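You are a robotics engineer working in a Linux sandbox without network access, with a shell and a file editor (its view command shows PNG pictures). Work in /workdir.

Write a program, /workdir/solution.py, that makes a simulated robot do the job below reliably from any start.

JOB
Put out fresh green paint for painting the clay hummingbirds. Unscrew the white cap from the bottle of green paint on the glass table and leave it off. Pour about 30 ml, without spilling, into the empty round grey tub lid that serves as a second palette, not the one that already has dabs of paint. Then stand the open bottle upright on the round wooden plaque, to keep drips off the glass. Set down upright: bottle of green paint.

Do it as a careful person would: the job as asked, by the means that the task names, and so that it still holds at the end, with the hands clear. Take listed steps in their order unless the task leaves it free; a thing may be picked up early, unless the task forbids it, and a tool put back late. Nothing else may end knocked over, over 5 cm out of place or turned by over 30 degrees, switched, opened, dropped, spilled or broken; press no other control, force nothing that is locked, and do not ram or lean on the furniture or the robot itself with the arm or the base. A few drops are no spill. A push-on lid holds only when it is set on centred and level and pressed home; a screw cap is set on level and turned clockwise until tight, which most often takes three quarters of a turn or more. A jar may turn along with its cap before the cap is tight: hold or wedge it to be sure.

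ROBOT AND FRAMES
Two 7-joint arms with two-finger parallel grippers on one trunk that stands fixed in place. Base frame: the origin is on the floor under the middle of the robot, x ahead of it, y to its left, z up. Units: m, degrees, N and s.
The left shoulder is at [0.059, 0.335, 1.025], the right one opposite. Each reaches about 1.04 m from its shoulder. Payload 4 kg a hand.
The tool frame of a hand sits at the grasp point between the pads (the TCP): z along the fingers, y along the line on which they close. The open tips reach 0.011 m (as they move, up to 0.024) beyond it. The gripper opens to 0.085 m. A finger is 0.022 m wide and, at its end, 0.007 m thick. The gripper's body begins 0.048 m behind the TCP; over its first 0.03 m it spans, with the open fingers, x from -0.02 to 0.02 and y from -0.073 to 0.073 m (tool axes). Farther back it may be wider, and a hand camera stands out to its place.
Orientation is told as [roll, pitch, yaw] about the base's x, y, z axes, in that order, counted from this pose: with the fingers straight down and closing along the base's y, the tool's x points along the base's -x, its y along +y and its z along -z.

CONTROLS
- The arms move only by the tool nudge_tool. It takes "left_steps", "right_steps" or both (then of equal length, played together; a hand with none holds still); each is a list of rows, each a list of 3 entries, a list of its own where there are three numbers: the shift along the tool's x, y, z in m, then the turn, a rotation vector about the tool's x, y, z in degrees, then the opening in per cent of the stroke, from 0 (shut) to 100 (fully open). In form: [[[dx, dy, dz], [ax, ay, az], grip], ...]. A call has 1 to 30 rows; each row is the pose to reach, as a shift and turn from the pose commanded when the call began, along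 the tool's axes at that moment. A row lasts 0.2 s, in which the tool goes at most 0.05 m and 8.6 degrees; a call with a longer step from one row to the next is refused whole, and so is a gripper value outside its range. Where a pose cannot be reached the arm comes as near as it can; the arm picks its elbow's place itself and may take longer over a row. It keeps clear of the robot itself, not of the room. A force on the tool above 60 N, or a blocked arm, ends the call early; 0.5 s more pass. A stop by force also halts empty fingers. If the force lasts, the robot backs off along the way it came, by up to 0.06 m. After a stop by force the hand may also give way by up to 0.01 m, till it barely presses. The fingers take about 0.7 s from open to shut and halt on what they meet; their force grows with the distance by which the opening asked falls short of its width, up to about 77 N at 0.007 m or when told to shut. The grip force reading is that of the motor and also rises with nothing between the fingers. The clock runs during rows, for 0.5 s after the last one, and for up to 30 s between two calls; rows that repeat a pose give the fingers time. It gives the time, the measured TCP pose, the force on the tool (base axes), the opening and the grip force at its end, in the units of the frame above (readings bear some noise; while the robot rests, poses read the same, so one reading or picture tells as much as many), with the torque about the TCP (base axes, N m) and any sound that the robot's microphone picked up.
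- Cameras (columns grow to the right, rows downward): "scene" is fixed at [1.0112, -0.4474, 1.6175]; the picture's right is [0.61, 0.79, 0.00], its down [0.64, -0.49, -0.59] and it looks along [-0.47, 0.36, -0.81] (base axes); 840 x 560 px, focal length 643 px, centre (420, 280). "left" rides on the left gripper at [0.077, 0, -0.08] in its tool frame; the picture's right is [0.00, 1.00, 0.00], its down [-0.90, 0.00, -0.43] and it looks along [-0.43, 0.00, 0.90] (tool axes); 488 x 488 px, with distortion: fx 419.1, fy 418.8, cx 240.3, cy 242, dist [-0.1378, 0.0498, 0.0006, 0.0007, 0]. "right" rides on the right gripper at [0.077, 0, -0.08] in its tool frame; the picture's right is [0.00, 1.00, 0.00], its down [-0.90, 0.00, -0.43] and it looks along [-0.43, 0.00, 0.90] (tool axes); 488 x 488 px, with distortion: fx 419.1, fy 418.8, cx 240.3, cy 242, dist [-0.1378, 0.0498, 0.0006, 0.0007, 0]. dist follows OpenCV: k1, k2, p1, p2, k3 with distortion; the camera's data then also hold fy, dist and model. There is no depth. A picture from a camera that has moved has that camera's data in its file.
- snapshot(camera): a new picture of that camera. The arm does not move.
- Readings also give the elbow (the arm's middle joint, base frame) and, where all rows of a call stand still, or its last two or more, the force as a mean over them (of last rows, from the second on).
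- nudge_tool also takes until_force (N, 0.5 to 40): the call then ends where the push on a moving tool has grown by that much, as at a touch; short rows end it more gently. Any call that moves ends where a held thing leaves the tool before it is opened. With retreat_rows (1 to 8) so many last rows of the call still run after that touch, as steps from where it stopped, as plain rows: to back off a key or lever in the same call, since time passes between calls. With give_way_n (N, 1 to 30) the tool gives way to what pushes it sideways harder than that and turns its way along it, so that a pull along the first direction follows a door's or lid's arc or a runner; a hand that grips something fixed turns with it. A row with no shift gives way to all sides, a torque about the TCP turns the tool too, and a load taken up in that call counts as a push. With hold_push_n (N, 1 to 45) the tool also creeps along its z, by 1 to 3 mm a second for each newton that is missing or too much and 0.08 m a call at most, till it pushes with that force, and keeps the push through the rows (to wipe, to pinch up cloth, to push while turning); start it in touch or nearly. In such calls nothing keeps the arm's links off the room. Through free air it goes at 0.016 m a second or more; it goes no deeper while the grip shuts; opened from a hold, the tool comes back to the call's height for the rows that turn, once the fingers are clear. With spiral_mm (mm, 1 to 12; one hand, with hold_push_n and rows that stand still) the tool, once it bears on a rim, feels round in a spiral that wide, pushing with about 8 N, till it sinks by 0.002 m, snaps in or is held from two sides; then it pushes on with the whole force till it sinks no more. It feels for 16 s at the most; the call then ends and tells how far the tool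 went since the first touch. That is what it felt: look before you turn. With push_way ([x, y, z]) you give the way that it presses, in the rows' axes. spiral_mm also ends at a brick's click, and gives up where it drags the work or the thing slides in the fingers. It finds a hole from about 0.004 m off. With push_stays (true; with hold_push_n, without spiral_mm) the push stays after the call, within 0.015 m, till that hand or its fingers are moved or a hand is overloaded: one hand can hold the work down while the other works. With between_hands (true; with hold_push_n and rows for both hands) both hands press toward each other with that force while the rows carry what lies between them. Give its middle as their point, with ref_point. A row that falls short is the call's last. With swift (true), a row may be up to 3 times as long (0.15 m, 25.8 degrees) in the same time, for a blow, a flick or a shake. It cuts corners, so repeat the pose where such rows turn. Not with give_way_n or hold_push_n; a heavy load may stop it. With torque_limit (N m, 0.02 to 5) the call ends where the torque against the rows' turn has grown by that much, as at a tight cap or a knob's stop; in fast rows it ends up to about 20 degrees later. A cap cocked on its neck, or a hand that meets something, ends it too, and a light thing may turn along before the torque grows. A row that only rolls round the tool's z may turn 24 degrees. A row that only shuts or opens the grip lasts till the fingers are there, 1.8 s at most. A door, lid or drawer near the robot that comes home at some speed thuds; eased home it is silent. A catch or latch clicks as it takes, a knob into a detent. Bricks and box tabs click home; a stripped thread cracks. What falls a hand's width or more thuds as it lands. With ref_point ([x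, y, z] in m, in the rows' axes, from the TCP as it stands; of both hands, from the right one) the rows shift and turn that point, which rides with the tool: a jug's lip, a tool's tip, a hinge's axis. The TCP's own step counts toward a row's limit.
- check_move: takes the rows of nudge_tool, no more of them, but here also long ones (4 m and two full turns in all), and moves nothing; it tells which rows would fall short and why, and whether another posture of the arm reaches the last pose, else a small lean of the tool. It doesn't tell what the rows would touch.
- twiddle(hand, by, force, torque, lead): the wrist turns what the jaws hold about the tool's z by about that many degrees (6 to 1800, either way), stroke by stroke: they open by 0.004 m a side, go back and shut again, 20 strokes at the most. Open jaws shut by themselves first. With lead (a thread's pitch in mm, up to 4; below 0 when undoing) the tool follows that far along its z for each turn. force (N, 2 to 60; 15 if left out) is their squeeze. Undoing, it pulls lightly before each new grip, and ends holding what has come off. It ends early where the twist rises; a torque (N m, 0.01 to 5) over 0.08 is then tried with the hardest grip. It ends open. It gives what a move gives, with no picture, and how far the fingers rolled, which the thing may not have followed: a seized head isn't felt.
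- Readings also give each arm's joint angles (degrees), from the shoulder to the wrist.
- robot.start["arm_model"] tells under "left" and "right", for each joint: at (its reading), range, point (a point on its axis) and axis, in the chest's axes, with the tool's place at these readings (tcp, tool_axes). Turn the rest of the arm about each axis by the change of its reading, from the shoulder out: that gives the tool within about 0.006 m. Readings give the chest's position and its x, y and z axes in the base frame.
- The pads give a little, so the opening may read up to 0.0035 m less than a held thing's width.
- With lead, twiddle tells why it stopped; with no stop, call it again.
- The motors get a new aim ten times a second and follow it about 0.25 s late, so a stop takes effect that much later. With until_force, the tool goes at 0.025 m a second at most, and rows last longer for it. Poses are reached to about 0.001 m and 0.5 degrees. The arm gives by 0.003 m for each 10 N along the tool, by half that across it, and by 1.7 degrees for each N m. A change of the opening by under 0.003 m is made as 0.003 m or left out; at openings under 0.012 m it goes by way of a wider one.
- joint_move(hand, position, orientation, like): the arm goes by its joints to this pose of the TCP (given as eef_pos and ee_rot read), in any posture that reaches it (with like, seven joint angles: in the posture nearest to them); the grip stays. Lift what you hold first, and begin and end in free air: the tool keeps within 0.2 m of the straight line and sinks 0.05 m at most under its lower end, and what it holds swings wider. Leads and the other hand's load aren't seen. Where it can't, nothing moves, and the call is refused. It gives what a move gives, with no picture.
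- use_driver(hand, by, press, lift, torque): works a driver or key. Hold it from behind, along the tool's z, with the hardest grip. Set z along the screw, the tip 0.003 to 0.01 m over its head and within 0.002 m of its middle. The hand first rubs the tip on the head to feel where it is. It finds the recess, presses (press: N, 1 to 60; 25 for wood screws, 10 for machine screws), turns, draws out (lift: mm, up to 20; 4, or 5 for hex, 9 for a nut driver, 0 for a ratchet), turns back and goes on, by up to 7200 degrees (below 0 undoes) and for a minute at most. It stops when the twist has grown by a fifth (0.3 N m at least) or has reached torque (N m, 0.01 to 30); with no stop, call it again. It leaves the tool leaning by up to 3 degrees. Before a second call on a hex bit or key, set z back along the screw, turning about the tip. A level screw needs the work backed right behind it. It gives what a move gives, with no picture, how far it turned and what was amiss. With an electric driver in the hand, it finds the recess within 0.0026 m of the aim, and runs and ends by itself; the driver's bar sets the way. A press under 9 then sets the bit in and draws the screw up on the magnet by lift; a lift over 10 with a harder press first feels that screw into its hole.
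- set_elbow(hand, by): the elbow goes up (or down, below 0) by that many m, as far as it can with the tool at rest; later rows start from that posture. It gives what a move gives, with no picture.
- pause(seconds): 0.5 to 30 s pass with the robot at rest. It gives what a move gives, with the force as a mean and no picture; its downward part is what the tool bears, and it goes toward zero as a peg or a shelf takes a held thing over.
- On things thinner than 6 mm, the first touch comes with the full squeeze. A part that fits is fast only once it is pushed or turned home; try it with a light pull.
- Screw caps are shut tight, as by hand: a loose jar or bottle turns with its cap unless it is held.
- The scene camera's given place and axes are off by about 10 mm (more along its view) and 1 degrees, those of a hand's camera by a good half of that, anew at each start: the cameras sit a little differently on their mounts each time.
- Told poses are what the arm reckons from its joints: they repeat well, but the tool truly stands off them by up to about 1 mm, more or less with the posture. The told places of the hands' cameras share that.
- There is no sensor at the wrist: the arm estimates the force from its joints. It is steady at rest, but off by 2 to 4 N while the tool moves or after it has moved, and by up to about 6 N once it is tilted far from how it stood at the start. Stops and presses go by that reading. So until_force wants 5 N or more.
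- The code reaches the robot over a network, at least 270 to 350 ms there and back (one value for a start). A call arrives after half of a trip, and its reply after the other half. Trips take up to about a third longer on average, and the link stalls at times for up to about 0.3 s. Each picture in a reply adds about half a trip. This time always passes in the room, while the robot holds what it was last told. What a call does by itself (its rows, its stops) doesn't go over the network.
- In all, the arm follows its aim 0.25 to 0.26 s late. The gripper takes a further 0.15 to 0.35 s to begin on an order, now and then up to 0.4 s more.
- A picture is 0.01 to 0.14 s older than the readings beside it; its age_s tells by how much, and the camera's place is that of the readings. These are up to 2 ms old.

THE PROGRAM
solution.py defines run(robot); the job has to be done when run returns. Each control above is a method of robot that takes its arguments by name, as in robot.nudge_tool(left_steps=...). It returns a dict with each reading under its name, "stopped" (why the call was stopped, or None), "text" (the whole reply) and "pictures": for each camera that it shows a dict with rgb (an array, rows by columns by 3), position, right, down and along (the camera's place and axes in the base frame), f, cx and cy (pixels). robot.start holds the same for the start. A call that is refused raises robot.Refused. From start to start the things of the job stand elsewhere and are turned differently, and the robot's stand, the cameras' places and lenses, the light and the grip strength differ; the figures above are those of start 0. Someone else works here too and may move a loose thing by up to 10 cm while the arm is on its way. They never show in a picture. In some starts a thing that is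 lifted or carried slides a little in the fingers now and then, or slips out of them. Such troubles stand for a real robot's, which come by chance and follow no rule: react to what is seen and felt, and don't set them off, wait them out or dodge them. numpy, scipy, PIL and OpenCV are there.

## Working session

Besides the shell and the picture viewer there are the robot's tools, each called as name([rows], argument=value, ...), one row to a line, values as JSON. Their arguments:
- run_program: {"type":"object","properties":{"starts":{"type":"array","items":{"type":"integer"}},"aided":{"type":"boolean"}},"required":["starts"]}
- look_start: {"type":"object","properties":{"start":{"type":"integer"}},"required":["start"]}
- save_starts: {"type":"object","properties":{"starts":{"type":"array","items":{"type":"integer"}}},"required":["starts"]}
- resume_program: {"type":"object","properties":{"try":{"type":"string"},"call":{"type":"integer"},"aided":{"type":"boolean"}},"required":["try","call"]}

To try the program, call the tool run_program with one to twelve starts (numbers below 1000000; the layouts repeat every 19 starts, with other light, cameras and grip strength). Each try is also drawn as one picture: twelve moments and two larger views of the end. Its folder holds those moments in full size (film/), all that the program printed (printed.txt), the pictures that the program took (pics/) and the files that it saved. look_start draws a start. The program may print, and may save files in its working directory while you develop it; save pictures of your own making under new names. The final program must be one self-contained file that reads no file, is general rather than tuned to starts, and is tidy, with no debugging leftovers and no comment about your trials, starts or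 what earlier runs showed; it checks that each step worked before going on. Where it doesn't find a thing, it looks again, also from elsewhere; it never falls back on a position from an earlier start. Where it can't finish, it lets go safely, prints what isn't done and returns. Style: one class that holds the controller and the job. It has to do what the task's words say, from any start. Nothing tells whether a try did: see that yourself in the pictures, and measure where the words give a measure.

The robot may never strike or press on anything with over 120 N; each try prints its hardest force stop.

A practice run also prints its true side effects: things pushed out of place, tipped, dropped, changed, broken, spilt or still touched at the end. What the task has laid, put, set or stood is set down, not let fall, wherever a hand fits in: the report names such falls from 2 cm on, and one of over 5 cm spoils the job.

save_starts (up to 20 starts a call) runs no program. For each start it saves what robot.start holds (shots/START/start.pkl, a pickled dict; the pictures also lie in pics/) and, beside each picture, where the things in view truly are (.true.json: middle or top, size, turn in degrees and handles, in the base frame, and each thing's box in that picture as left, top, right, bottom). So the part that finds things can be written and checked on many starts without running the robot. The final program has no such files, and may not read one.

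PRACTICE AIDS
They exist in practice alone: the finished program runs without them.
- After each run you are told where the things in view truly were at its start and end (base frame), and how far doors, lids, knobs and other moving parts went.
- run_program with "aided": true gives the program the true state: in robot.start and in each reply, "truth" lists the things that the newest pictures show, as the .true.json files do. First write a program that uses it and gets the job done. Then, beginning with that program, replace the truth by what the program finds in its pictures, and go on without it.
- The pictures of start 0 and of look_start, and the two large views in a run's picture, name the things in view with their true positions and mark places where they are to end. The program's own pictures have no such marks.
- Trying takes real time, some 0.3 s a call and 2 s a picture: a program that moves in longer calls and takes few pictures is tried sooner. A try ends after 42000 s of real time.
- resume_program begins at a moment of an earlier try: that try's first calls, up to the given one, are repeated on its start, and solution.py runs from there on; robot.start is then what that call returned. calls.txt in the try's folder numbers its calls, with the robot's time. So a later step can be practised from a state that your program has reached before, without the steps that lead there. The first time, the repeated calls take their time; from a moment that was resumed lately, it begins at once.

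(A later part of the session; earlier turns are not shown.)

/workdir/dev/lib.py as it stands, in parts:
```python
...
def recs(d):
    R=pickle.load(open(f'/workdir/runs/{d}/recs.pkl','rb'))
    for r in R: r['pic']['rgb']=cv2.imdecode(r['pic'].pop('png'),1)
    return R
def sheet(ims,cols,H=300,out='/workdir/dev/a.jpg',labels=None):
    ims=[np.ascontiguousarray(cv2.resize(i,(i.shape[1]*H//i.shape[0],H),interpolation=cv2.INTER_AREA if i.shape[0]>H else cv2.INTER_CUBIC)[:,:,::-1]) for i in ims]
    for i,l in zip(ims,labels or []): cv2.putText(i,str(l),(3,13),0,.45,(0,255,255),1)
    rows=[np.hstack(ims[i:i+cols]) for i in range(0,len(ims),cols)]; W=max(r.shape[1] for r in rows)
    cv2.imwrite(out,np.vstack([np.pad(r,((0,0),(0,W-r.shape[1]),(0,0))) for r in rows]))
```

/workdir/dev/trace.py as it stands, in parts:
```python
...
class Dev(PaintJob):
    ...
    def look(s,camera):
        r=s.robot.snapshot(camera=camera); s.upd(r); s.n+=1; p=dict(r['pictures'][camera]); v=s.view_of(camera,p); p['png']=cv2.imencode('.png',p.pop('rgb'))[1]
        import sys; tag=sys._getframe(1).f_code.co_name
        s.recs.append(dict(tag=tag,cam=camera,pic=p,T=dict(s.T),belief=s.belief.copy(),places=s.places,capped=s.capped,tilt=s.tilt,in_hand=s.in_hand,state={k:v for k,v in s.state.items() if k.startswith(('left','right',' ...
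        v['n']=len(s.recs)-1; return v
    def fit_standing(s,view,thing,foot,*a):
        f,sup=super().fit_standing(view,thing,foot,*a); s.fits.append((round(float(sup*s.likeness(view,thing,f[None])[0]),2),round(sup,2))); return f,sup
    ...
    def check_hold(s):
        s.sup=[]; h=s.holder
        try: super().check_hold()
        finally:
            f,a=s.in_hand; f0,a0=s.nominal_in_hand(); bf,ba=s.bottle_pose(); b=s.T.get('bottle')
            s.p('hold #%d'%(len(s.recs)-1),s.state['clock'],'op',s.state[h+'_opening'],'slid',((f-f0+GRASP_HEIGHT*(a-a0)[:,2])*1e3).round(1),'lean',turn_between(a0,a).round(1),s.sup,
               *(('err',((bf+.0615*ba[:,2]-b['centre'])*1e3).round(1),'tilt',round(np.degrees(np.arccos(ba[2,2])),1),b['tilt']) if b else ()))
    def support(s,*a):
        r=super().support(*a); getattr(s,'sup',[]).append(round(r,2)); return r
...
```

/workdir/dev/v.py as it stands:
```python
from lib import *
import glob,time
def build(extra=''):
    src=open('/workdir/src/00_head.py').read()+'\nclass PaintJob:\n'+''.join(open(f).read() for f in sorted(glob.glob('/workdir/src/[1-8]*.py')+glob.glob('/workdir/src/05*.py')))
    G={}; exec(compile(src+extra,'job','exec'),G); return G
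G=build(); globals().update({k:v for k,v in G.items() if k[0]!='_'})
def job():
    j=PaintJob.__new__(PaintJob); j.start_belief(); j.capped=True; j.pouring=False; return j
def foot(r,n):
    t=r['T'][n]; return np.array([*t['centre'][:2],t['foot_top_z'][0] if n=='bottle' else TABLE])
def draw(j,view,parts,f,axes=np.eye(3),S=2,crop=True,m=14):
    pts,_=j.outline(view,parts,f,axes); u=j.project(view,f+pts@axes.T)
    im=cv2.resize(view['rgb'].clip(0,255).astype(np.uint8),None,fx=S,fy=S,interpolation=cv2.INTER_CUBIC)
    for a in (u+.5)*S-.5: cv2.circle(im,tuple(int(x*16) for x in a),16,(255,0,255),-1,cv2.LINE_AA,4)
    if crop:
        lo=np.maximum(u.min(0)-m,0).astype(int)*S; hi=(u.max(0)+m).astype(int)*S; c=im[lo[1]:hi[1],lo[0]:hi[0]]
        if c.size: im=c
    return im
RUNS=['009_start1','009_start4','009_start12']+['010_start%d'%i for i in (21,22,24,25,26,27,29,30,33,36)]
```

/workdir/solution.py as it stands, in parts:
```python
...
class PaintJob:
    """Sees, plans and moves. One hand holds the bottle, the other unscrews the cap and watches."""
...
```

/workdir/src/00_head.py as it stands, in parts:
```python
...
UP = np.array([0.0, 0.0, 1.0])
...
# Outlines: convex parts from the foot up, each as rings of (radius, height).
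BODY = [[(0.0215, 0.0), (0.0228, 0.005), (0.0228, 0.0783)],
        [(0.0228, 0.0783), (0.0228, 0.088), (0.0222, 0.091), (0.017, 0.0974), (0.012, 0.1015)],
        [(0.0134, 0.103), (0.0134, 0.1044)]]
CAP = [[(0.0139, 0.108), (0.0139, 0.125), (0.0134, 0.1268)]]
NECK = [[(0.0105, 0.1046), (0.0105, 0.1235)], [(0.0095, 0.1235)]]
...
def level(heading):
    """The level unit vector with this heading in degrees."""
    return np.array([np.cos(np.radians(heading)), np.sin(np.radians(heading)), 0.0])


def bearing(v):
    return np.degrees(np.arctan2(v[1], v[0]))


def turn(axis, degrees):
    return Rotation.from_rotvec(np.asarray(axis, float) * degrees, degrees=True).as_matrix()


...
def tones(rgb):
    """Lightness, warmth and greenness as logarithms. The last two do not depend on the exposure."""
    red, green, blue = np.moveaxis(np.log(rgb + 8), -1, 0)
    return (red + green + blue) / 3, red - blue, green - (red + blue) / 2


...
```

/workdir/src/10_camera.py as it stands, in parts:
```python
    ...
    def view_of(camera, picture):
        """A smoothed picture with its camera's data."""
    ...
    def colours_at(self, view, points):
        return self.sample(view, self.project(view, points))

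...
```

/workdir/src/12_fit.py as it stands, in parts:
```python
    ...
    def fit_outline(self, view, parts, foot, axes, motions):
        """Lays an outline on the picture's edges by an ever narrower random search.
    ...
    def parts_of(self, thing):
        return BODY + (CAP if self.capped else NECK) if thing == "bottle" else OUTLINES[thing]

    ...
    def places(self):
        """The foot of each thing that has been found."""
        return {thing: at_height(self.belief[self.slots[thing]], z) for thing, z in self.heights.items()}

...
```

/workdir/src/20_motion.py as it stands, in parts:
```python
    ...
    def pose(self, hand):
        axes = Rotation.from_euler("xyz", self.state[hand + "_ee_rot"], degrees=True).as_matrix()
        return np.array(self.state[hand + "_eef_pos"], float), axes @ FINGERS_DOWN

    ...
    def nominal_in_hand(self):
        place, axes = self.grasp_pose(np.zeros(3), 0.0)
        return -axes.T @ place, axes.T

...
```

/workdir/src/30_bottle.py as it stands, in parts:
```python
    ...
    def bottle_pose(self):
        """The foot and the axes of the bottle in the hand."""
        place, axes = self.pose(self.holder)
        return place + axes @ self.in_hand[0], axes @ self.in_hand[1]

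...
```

View /workdir/dev/b.jpg

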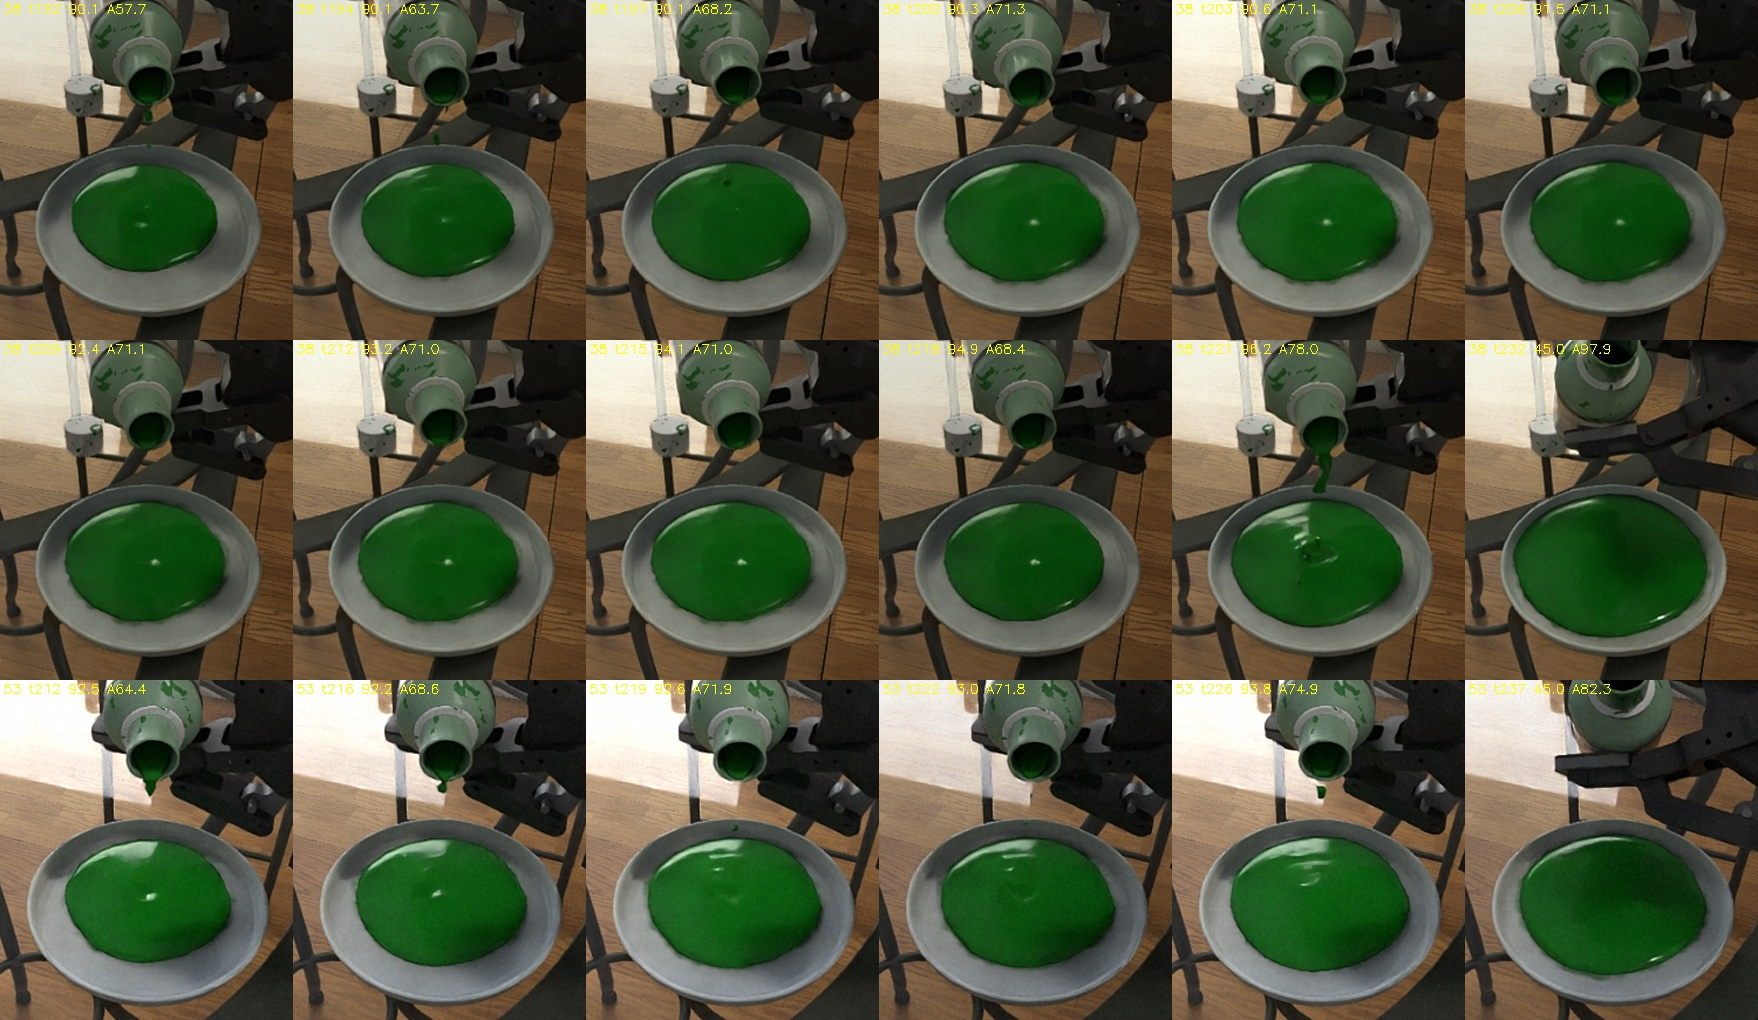

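View /workdir/dev/a.jpg

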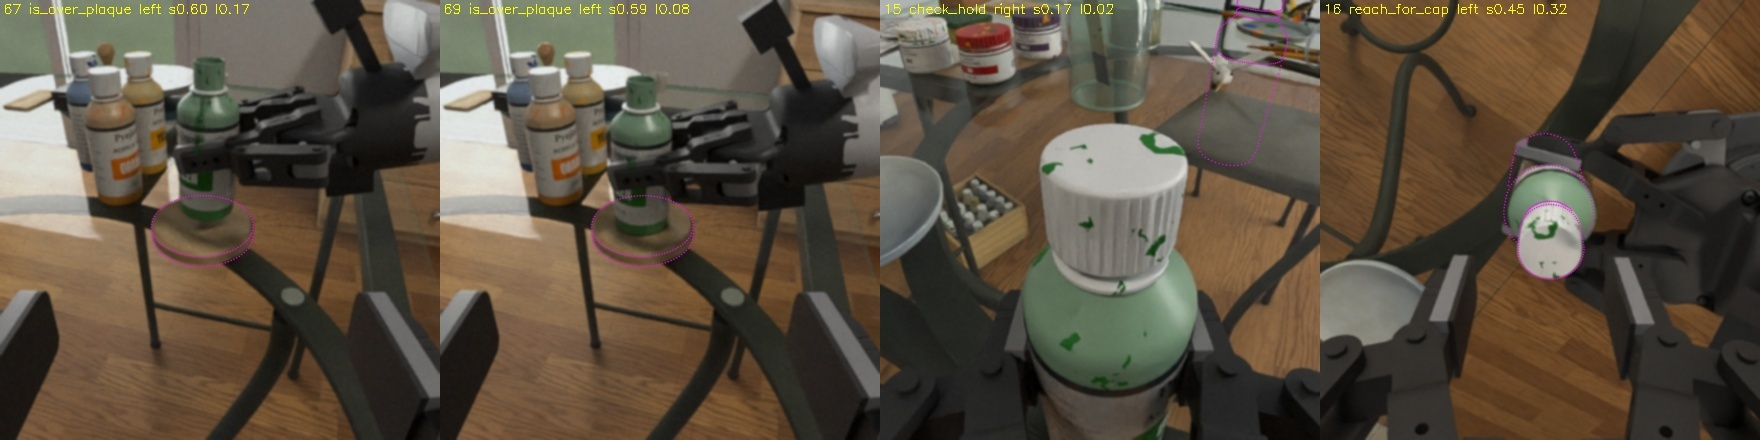

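```bash
cd /workdir; for s in 51 54; do grep -B18 -m1 EXC runs/014_start$s/log.txt | cut -c1-170; done; cat runs/014*/log.txt | grep 'hold #' | awk '{d=$(NF-1)-$NF; if (d>1.6||d<-1.6) print}' | cut -c1-170 | head -30; cat runs/014*/log.txt | grep -c 'hold #'
```

```text
    sight #5 right bottle True [0.8344, 0.0183, 0.74] moved 0.7 err [5.4, -0.7] [(0.66, 0.79), (0.66, 0.79)]
    sight #6 right bottle True [0.8345, 0.0182, 0.74] moved 0.1 err [5.5, -0.8] [(0.58, 0.77), (0.58, 0.77)]
    sight #7 right bottle True [0.8346, 0.0181, 0.74] moved 0.0 err [5.6, -0.9] [(0.58, 0.78), (0.57, 0.77)]
    sight #8 right bottle True [0.8344, 0.0181, 0.74] moved 0.1 err [5.4, -0.9] [(0.44, 0.67), (0.44, 0.66)]
  > close_on_bottle 44.3 call 18 right
    sight #9 right bottle True [0.8345, 0.0183, 0.74] moved 0.7 err [4.5, 0.3] [(0.29, 0.59), (0.29, 0.58)]
    hold #10 47.0 op 0.042 slid [-0.4, 0.4, 4.3] lean [0.0, -4.1, -0.0] [0.67] err [8.5, 1.8, -1.0] tilt 4.4 0
  > carry 47.0 call 21 [0.652, 0.1, 0.74] 26.3087
    hold #11 50.1 op 0.0428 slid [-1.0, 0.3, 4.0] lean [0.0, -4.4, -0.0] [0.65] err [8.2, 2.1, -1.1] tilt 0.2 4
    hold #12 52.5 op 0.042 slid [-0.7, 1.0, 4.0] lean [0.0, -4.4, -0.0] [0.64] err [8.6, 1.3, -0.7] tilt 0.2 4
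    hold #13 55.2 op 0.042 slid [-1.5, 0.1, 3.9] lean [0.0, -4.5, -0.0] [0.67] err [8.9, 1.9, -1.0] tilt 0.2 4
    hold #14 57.9 op 0.042 slid [-1.2, 1.2, 3.9] lean [0.0, -4.4, -0.0] [0.64] err [7.7, 2.6, -0.8] tilt 0.0 4
  > set_down 57.9 call 29 [0.652, 0.1, 0.74]
    STOP nudge_tool 62.8 stopped in row 9 (right hand): the force on the tool changed by as much as was asked; the commanded pose now lies on the row's line, as far along
    touch right -0.0002 [-3.1, -0.8, 0.1]
    hold #15 62.8 op 0.0412 slid [-1.1, 0.5, 2.8] lean [0.0, -4.6, -0.0] [0.67] err [7.8, 2.8, -0.3] tilt 0.2 4
  > reach_for_cap 62.8 call 32 left
    sight #16 left bottle False [0.652, 0.0999, 0.74] moved 0.0 err  [(0.14, 0.45), (0.14, 0.45)]
    EXC RuntimeError('the cap is not seen from above')
    sight #3 right bottle True [0.8139, -0.0026, 0.74] moved 0.1 err [-0.1, 1.4] [(0.67, 0.75), (0.66, 0.75)]
    sight #4 right bottle True [0.8137, -0.0026, 0.74] moved 0.2 err [-0.3, 1.4] [(0.68, 0.78), (0.68, 0.78)]
    sight #5 right bottle True [0.8137, -0.0026, 0.74] moved 0.1 err [-0.3, 1.4] [(0.64, 0.76), (0.63, 0.76)]
    sight #6 right bottle True [0.8136, -0.0026, 0.74] moved 0.0 err [-0.4, 1.4] [(0.53, 0.65), (0.53, 0.65)]
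  > close_on_bottle 38.9 call 15 right
    sight #7 right bottle True [0.8135, -0.0018, 0.74] moved 0.6 err [0.5, 0.2] [(0.35, 0.55), (0.35, 0.54)]
    hold #8 41.6 op 0.0417 slid [-0.2, -1.0, 4.4] lean [-0.0, -4.3, -0.0] [0.62] err [4.4, 1.9, -1.0] tilt 4.3 0
  > carry 41.6 call 18 [0.638, 0.07, 0.74] 19.8733
    hold #9 44.6 op 0.0417 slid [0.1, -0.3, 5.0] lean [0.0, -4.4, -0.0] [0.64] err [4.0, 1.5, -0.7] tilt 0.2 4
    hold #10 46.6 op 0.0417 slid [0.0, -0.7, 4.4] lean [0.0, -4.3, -0.0] [0.67] err [4.3, 1.8, -0.4] tilt 0.1 4
    hold #11 49.3 op 0.0417 slid [0.3, -0.8, 4.7] lean [0.0, -4.4, -0.0] [0.61] err [4.3, 1.5, -0.9] tilt 0.1 5
    hold #12 51.9 op 0.0417 slid [-0.6, -0.1, 5.0] lean [0.0, -4.2, -0.0] [0.57] err [4.2, 2.5, -0.6] tilt 0.3 4
  > set_down 51.9 call 26 [0.638, 0.07, 0.74]
    STOP nudge_tool 56.7 stopped in row 10 (right hand): the force on the tool changed by as much as was asked; the commanded pose now lies on the row's line, as far alon
    touch right -0.0004 [1.7, -1.3, -1.6]
    hold #13 56.7 op 0.0417 slid [-0.1, -1.0, 4.7] lean [0.0, -4.3, -0.0] [0.58] err [3.7, 2.0, -1.4] tilt 0.1 4
  > reach_for_cap 56.7 call 29 left
    sight #14 left bottle False [0.6375, 0.071, 0.74] moved 0.0 err  [(0.17, 0.45), (0.17, 0.45)]
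    EXC RuntimeError('the cap is not seen from above')
    hold #9 46.9 op 0.042 slid [0.4, 0.7, 5.3] lean [0.0, -4.9, -0.0] [0.53, 0.52, 0.55, 0.52, 0.55] err [-0.1, -0.7, -0.7] tilt 5.2 0
    hold #10 50.2 op 0.042 slid [0.2, 1.1, 4.9] lean [0.0, -4.6, -0.0] [0.62] err [-0.3, -0.6, -0.8] tilt 0.4 5
    hold #8 47.4 op 0.042 slid [-0.0, 0.6, 3.5] lean [-0.0, -4.2, -0.0] [0.61] err [1.9, -0.0, -0.7] tilt 4.2 0
    hold #17 139.4 op 0.0412 slid [0.1, 0.6, 4.7] lean [0.0, -3.2, -0.0] [0.61] err [3.3, -1.5, -0.3] tilt 3.4 1
    hold #18 141.5 op 0.0412 slid [-0.1, 0.8, 4.5] lean [0.0, -3.4, -0.0] [0.62] err [3.5, -1.4, -0.7] tilt 0.1 3
    hold #61 232.8 op 0.0412 slid [-0.4, 1.0, 4.2] lean [-0.0, -3.4, -0.0] [0.61] err [3.1, -0.7, -0.0] tilt 3.6 1
    hold #62 235.5 op 0.0412 slid [-0.4, 0.5, 4.7] lean [-0.0, -3.3, -0.0] [0.63] err [2.3, 0.1, -0.9] tilt 0.3 3
    hold #63 238.2 op 0.0412 slid [-0.1, 0.9, 4.0] lean [-0.0, -3.5, -0.0] [0.62] err [2.3, 0.4, 0.2] tilt 0.3 3
  hold #78 294.9 op 0.0412 slid [0.5, 0.0, 4.5] lean [-0.0, -2.8, 0.0] [0.6] err [3.0, 0.2, 0.2] tilt 3.5 1
    hold #86 318.0 op 0.0417 slid [-1.0, 0.6, 2.7] lean [-0.0, -4.8, -0.0] [0.68] err [3.5, 1.7, -0.1] tilt 4.2 1
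    hold #133 505.3 op 0.0417 slid [-4.1, 0.3, -0.4] lean [-0.0, -6.9, 0.0] [0.66] err [3.2, 1.2, 0.1] tilt 3.9 1
    hold #149 566.6 op 0.0417 slid [-6.6, -0.1, -3.4] lean [0.0, -6.7, 0.0] [0.65] err [2.0, 0.8, -0.9] tilt 1.7 0
    hold #198 751.0 op 0.0417 slid [-7.0, 0.2, -1.9] lean [0.0, -6.4, 0.0] [0.65] err [2.6, 1.2, -0.3] tilt 0.0 2
    hold #330 1277.2 op 0.0417 slid [-6.4, 0.5, -2.2] lean [-0.0, -6.5, -0.0] [0.68] err [2.3, 1.1, -0.6] tilt 1.7 0
    hold #397 1545.1 op 0.0417 slid [-2.8, 0.1, 1.5] lean [-0.0, -5.2, 0.0] [0.63] err [3.8, 1.7, -1.0] tilt 3.6 0
    hold #10 47.0 op 0.042 slid [-0.4, 0.4, 4.3] lean [0.0, -4.1, -0.0] [0.67] err [8.5, 1.8, -1.0] tilt 4.4 0
    hold #11 50.1 op 0.0428 slid [-1.0, 0.3, 4.0] lean [0.0, -4.4, -0.0] [0.65] err [8.2, 2.1, -1.1] tilt 0.2 4
    hold #12 52.5 op 0.042 slid [-0.7, 1.0, 4.0] lean [0.0, -4.4, -0.0] [0.64] err [8.6, 1.3, -0.7] tilt 0.2 4
    hold #13 55.2 op 0.042 slid [-1.5, 0.1, 3.9] lean [0.0, -4.5, -0.0] [0.67] err [8.9, 1.9, -1.0] tilt 0.2 4
    hold #14 57.9 op 0.042 slid [-1.2, 1.2, 3.9] lean [0.0, -4.4, -0.0] [0.64] err [7.7, 2.6, -0.8] tilt 0.0 4
    hold #15 62.8 op 0.0412 slid [-1.1, 0.5, 2.8] lean [0.0, -4.6, -0.0] [0.67] err [7.8, 2.8, -0.3] tilt 0.2 4
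    hold #23 103.4 op 0.0412 slid [-0.7, 0.3, 4.3] lean [0.0, -4.1, 0.0] [0.62] err [9.3, 3.2, -0.9] tilt 4.2 0
    hold #71 295.7 op 0.0412 slid [-3.1, -1.1, -0.5] lean [-0.0, -4.9, -0.0] [0.66] err [6.1, 1.4, 0.3] tilt 3.4 0
    hold #8 41.4 op 0.0423 slid [0.2, -0.1, 5.4] lean [0.0, -4.7, -0.0] [0.59] err [10.1, 2.9, -1.0] tilt 4.7 0
    hold #10 46.5 op 0.0423 slid [-0.4, -0.2, 4.3] lean [0.0, -4.6, -0.0] [0.61] err [9.1, 2.3, -1.2] tilt 3.5 1
    hold #8 41.6 op 0.0417 slid [-0.2, -1.0, 4.4] lean [-0.0, -4.3, -0.0] [0.62] err [4.4, 1.9, -1.0] tilt 4.3 0
    hold #9 44.6 op 0.0417 slid [0.1, -0.3, 5.0] lean [0.0, -4.4, -0.0] [0.64] err [4.0, 1.5, -0.7] tilt 0.2 4
    hold #10 46.6 op 0.0417 slid [0.0, -0.7, 4.4] lean [0.0, -4.3, -0.0] [0.67] err [4.3, 1.8, -0.4] tilt 0.1 4
    hold #11 49.3 op 0.0417 slid [0.3, -0.8, 4.7] lean [0.0, -4.4, -0.0] [0.61] err [4.3, 1.5, -0.9] tilt 0.1 5
    hold #12 51.9 op 0.0417 slid [-0.6, -0.1, 5.0] lean [0.0, -4.2, -0.0] [0.57] err [4.2, 2.5, -0.6] tilt 0.3 4
523
```

```bash
cd /workdir/dev; cat > t9.py <<'E'
from v import *
import sys
j=job(); C=[]
for s in (38,40,41,43,47,51,53,54):
    R=[r for r in recs('014_start%d'%s) if r['tag']=='check_hold']; R=R[:40]
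    C+=[(s,i,r) for i,r in enumerate(R) if r['tilt']<50 or i%5==0]
print(len(C))
def test(name,prior):
    E=[];S=[];T=time.time()
    for s,i,r in C:
        v=j.view_of(r['cam'],r['pic']); j.look=lambda c:v; j.holder='right'; j.state=r['state']; j.grips={'right':35}; j.belief=r['belief'].copy(); j.capped=r['capped']
        j.in_hand=r['in_hand'] if prior else j.nominal_in_hand(); sup=[]; o=j.support
        j.check_hold(); f,a=j.bottle_pose(); b=r['T']['bottle']
        E.append(np.degrees(np.arccos(a[2,2]))-b['tilt']); S.append(j.support(v,j.parts_of('bottle'),f,a))
        # signed check for cases where the tilt's size hides the error
    E=np.abs(E); print(name,prior,'bad',(E>1.7).sum(),'rms',np.sqrt((E**2).mean()).round(2),'support',np.percentile(S,[0,5,50]).round(2),'%.2fs'%((time.time()-T)/len(C)),[(C[k][0],C[k][1],E[k].round(1)) for k in np.argsort(-E)[:4]],flush=True)
B=G['BODY']
test('old',0)
for h in (.0805,.081):
    G['BODY']=[B[0],[(.0228,.0783),(.0228,h)],[(.0228,h)]+B[1][1:],B[2]]
    test('band %s'%h,0); test('band %s'%h,1)
E
python t9.py
```

```text
178
old 0 bad 34 rms 1.68 support [0.5  0.54 0.64] 0.17s [(40, 1, np.float64(5.3)), (54, 3, np.float64(4.9)), (53, 3, np.float64(4.8)), (53, 0, np.float64(4.7))]
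band 0.0805 0 bad 19 rms 1.32 support [0.48 0.51 0.61] 0.24s [(54, 3, np.float64(4.8)), (54, 0, np.float64(4.7)), (40, 3, np.float64(4.5)), (51, 0, np.float64(4.3))]
band 0.0805 1 bad 21 rms 1.37 support [0.48 0.51 0.6 ] 0.25s [(54, 3, np.float64(4.8)), (54, 0, np.float64(4.7)), (40, 3, np.float64(4.6)), (51, 0, np.float64(4.3))]
band 0.081 0 bad 7 rms 0.85 support [0.49 0.52 0.63] 0.19s [(51, 0, np.float64(4.2)), (41, 0, np.float64(4.0)), (51, 5, np.float64(3.9)), (51, 3, np.float64(3.8))]
band 0.081 1 bad 8 rms 0.93 support [0.48 0.52 0.63] 0.19s [(54, 3, np.float64(4.8)), (51, 0, np.float64(4.2)), (41, 0, np.float64(4.0)), (51, 5, np.float64(3.8))]
```

```bash
cd /workdir/dev; cat > t10.py <<'E'
from v import *
j=job(); zs=np.arange(.073,.087,.0005); np.set_printoptions(precision=1,suppress=True,linewidth=200); print(zs*1e3)
for s in (38,41,51,54):
  R=recs('014_start%d'%s); r=[r for r in R if r['tag']=='close_on_bottle'][0]
  for r in (R[4],r):
    v=j.view_of(r['cam'],r['pic']); j.belief=r['belief'].copy(); f,su=j.fit_standing(v,'bottle',r['places']['bottle']); h=bearing(v['eye']-f)
    print(s,np.round([j.colours_at(v,f+np.array([.0228*level(h+a)+z*UP for a in(-20,0,20)])).mean() for z in zs]).astype(int))
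E
python t10.py
python - <<'E'
s=open('t9.py').read()
s=s[:s.index("B=G['BODY']")]+'''
def ch(self):
        view = self.look(self.holder)
        place, axes = self.pose(self.holder)
        foot, bottle_axes = self.bottle_pose()
        def fit(foot,bottle_axes,lean,pivot,sunk,reach):
            ahead, across, along = bottle_axes.T
            motions = reach*np.array([[*0.008 * ahead, 0, 0, 0], [*0.003 * across, 0, 0, 0], [*0.008 * along, 0, 0, 0],
                   [*-0.11 * np.radians(8) * ahead, *8 * across]])
            leaning = turn(across, lean) @ bottle_axes
            return self.fit_outline(view, self.parts_of("bottle"), foot + pivot * (along - leaning[:, 2]) - sunk * along, leaning, motions)
        f=fit(foot,bottle_axes,0,0,0,1)
        f=max([f]+[fit(*f[:2],l,.117,0,.15) for l in(-4,4)],key=lambda f:f[2])
        self.in_hand = axes.T @ (f[0] - place), axes.T @ f[1]
B=G['BODY']
for h in (.081,.0815):
    G['BODY']=[B[0],[(.0228,.0783),(.0228,h)],[(.0228,h)]+B[1][1:],B[2]]
    if h>.081: PaintJob.check_hold=old; test('band %s'%h,1)
    old=PaintJob.check_hold; PaintJob.check_hold=ch
    test('multi band %s'%h,1)
'''
open('t9b.py','w').write(s)
E
python t9b.py
```

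```text
[73.  73.5 74.  74.5 75.  75.5 76.  76.5 77.  77.5 78.  78.5 79.  79.5 80.  80.5 81.  81.5 82.  82.5 83.  83.5 84.  84.5 85.  85.5 86.  86.5]
38 [ 76  87  96 100 101 102 103 104 104 100  86  61  39  28  26  25  27  33  44  55  59  58  59  62  65  67  68  68]
38 [62 70 72 72 73 74 74 76 75 69 52 31 20 18 18 18 20 31 49 57 59 60 61 61 61 61 61 62]
41 [121 121 121 121 121 122 122 122 122 118 102  75  49  35  32  32  33  39  53  69  78  81  81  81  81  81  82  82]
41 [87 88 90 91 92 93 94 94 93 86 64 41 31 30 29 29 31 42 61 71 74 76 77 78 78 78 78 79]
51 [97 97 97 97 97 95 92 89 82 76 69 61 53 49 46 43 44 46 49 52 54 57 58 60 61 62 64 65]
51 [77 78 80 81 81 82 82 82 79 69 52 37 31 29 28 28 31 41 50 55 57 60 61 60 57 55 55 59]
54 [121 121 120 120 120 121 121 121 122 118 100  68  43  33  31  32  32  37  50  66  75  78  78  78  79  80  80  80]
54 [80 81 82 82 83 83 84 85 84 72 49 33 29 28 27 26 29 44 60 65 67 68 68 69 69 70 70 71]
178
multi band 0.081 1 bad 13 rms 1.12 support [0.48 0.52 0.64] 0.39s [(51, 0, np.float64(4.2)), (54, 6, np.float64(4.2)), (54, 0, np.float64(4.1)), (41, 0, np.float64(4.0))]
band 0.0815 1 bad 1 rms 0.59 support [0.5  0.52 0.65] 0.18s [(51, 5, np.float64(3.9)), (47, 0, np.float64(1.6)), (41, 0, np.float64(1.1)), (51, 38, np.float64(1.1))]
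multi band 0.0815 1 bad 4 rms 0.78 support [0.47 0.53 0.65] 0.38s [(51, 0, np.float64(4.4)), (41, 0, np.float64(4.2)), (54, 2, np.float64(3.9)), (51, 5, np.float64(3.8))]
```

```bash
cd /workdir; python - <<'E'
s=open('src/00_head.py').read()
a=s.index('BODY = [['); b=s.index('CAP = [[')
s=s[:a]+'''BODY = [[(0.0215, 0.0), (0.0228, 0.005), (0.0228, 0.0782)],
        [(0.0228, 0.0782), (0.0228, 0.0816)],
        [(0.0228, 0.0816), (0.0228, 0.088), (0.0222, 0.091), (0.017, 0.0974), (0.012, 0.1015)],
        [(0.0134, 0.103), (0.0134, 0.1044)]]
'''+s[b:]
open('src/00_head.py','w').write(s)
E
cd dev; cat > t11.py <<'E'
from v import *
j=job(); j.pouring=True; np.set_printoptions(precision=1,suppress=True,linewidth=200)
def area(view,th):
        steps = np.arange(-0.06, 0.0601, 0.0005)
        x, y = np.meshgrid(steps, steps)
        colours = j.colours_at(view, j.places["lid"] + np.stack([x, y, np.full_like(x, 0.003)], -1))
        green = np.nan_to_num(tones(colours)[2]) * (np.hypot(x, y) < 0.06)
        brush = cv2.getStructuringElement(cv2.MORPH_ELLIPSE, (15, 15))
        paint = cv2.morphologyEx((green > (.35 if th==0 else th)).astype(np.uint8), cv2.MORPH_OPEN, brush)
        patches = cv2.findContours(paint, cv2.RETR_EXTERNAL, cv2.CHAIN_APPROX_NONE)[0]
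        if not patches: return 0,green
        p=max(patches, key=cv2.contourArea)
        if th: return cv2.contourArea(cv2.convexHull(p)) * 0.05 ** 2,green
        h=cv2.convexHull(p); p=p[:,0].astype(float); good=np.array([cv2.pointPolygonTest(h,tuple(q),True)<2 for q in p])
        for k in range(6):
            q=p[good]; s=np.linalg.lstsq(np.c_[2*q,np.ones(len(q))],(q**2).sum(1),rcond=None)[0]; r=np.sqrt(s[2]+s[0]**2+s[1]**2)
            good=np.linalg.norm(p-s[:2],axis=1)>r-4
        return np.pi*r*r*.05**2,green
ims=[]
for s in (38,40,41,43,47,51,53,54):
    R=[r for r in recs('014_start%d'%s) if r['tag']=='measure_paint'][-10:]; A=[]
    for r in R:
        v=j.view_of(r['cam'],r['pic']); j.belief=r['belief'].copy(); j.heights={k:p[2] for k,p in r['places'].items()}
        A.append([area(v,t)[0] for t in(.16,.1,0)])
        if r is R[-3] or r is R[-1]: ims.append(cv2.applyColorMap((area(v,.1)[1]*800).clip(0,255).astype(np.uint8),cv2.COLORMAP_JET)[:,:,::-1])
    print(s); print(np.array(A).T)
sheet(ims,8,200)
E
python t11.py
```

```text
38
[[ 68.2  71.3  71.1  71.1  71.1  71.   71.   68.4  78.   97.9]
 [ 70.4  74.4  74.1  74.2  74.1  74.2  74.2  70.3  81.4 101. ]
 [ 65.2  67.1  67.1  67.1  66.9  66.9  66.8  65.5  74.9  93.8]]
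40
[[ 0.  11.3 29.9 42.8 54.2 61.5 66.5 70.  72.9 76.8]
 [ 0.  12.  31.  44.3 55.9 63.4 68.3 71.9 74.9 79.4]
 [ 0.  10.1 28.  40.7 51.4 58.5 63.4 66.8 69.6 72.9]]
41
[[10.3 26.7 38.9 48.1 56.6 62.7 67.  71.6 73.9 73.7]
 [10.8 27.5 40.1 49.4 58.1 64.4 68.8 73.5 76.2 75.9]
 [ 9.3 28.9 36.9 46.  54.  59.9 64.1 68.6 70.5 70.2]]
43
[[20.3 43.7 54.5 59.  62.  64.1 65.7 69.5 73.4 78.4]
 [21.2 45.1 56.1 60.9 63.8 67.2 67.5 71.3 75.5 81.1]
 [20.1 41.2 51.3 55.5 58.7 61.1 62.2 65.8 69.6 74.2]]
47
[[ 1.6 11.3 23.8 35.4 47.  57.4 63.5 68.3 72.8 74.7]
 [ 1.8 11.9 24.8 36.7 48.6 59.2 65.6 70.5 75.5 77.5]
 [ 1.1 10.6 22.  33.2 44.  54.2 60.  64.6 68.7 70.8]]
51
[[ 2.4 15.4 29.7 42.6 54.8 64.7 69.7 72.1 74.8 79.4]
 [ 2.7 16.2 30.9 44.2 56.8 66.9 72.2 74.6 77.5 82.4]
 [ 1.9 14.  27.7 40.4 51.9 61.7 66.5 68.6 71.3 75.5]]
53
[[10.7 30.3 44.8 55.7 64.4 68.6 71.9 71.8 74.9 82.3]
 [11.2 31.3 46.  57.1 66.1 70.2 73.9 73.9 76.5 84.7]
 [ 9.7 28.8 42.9 53.4 61.8 66.1 68.8 68.8 72.3 78.9]]
54
[[10.8 23.4 35.8 46.2 54.2 60.8 67.3 71.9 75.5 76.2]
 [11.2 24.2 36.8 47.4 55.8 63.1 69.5 73.5 77.6 79.9]
 [ 9.8 22.1 34.5 44.  52.4 59.3 65.4 69.4 72.6 74.7]]
```

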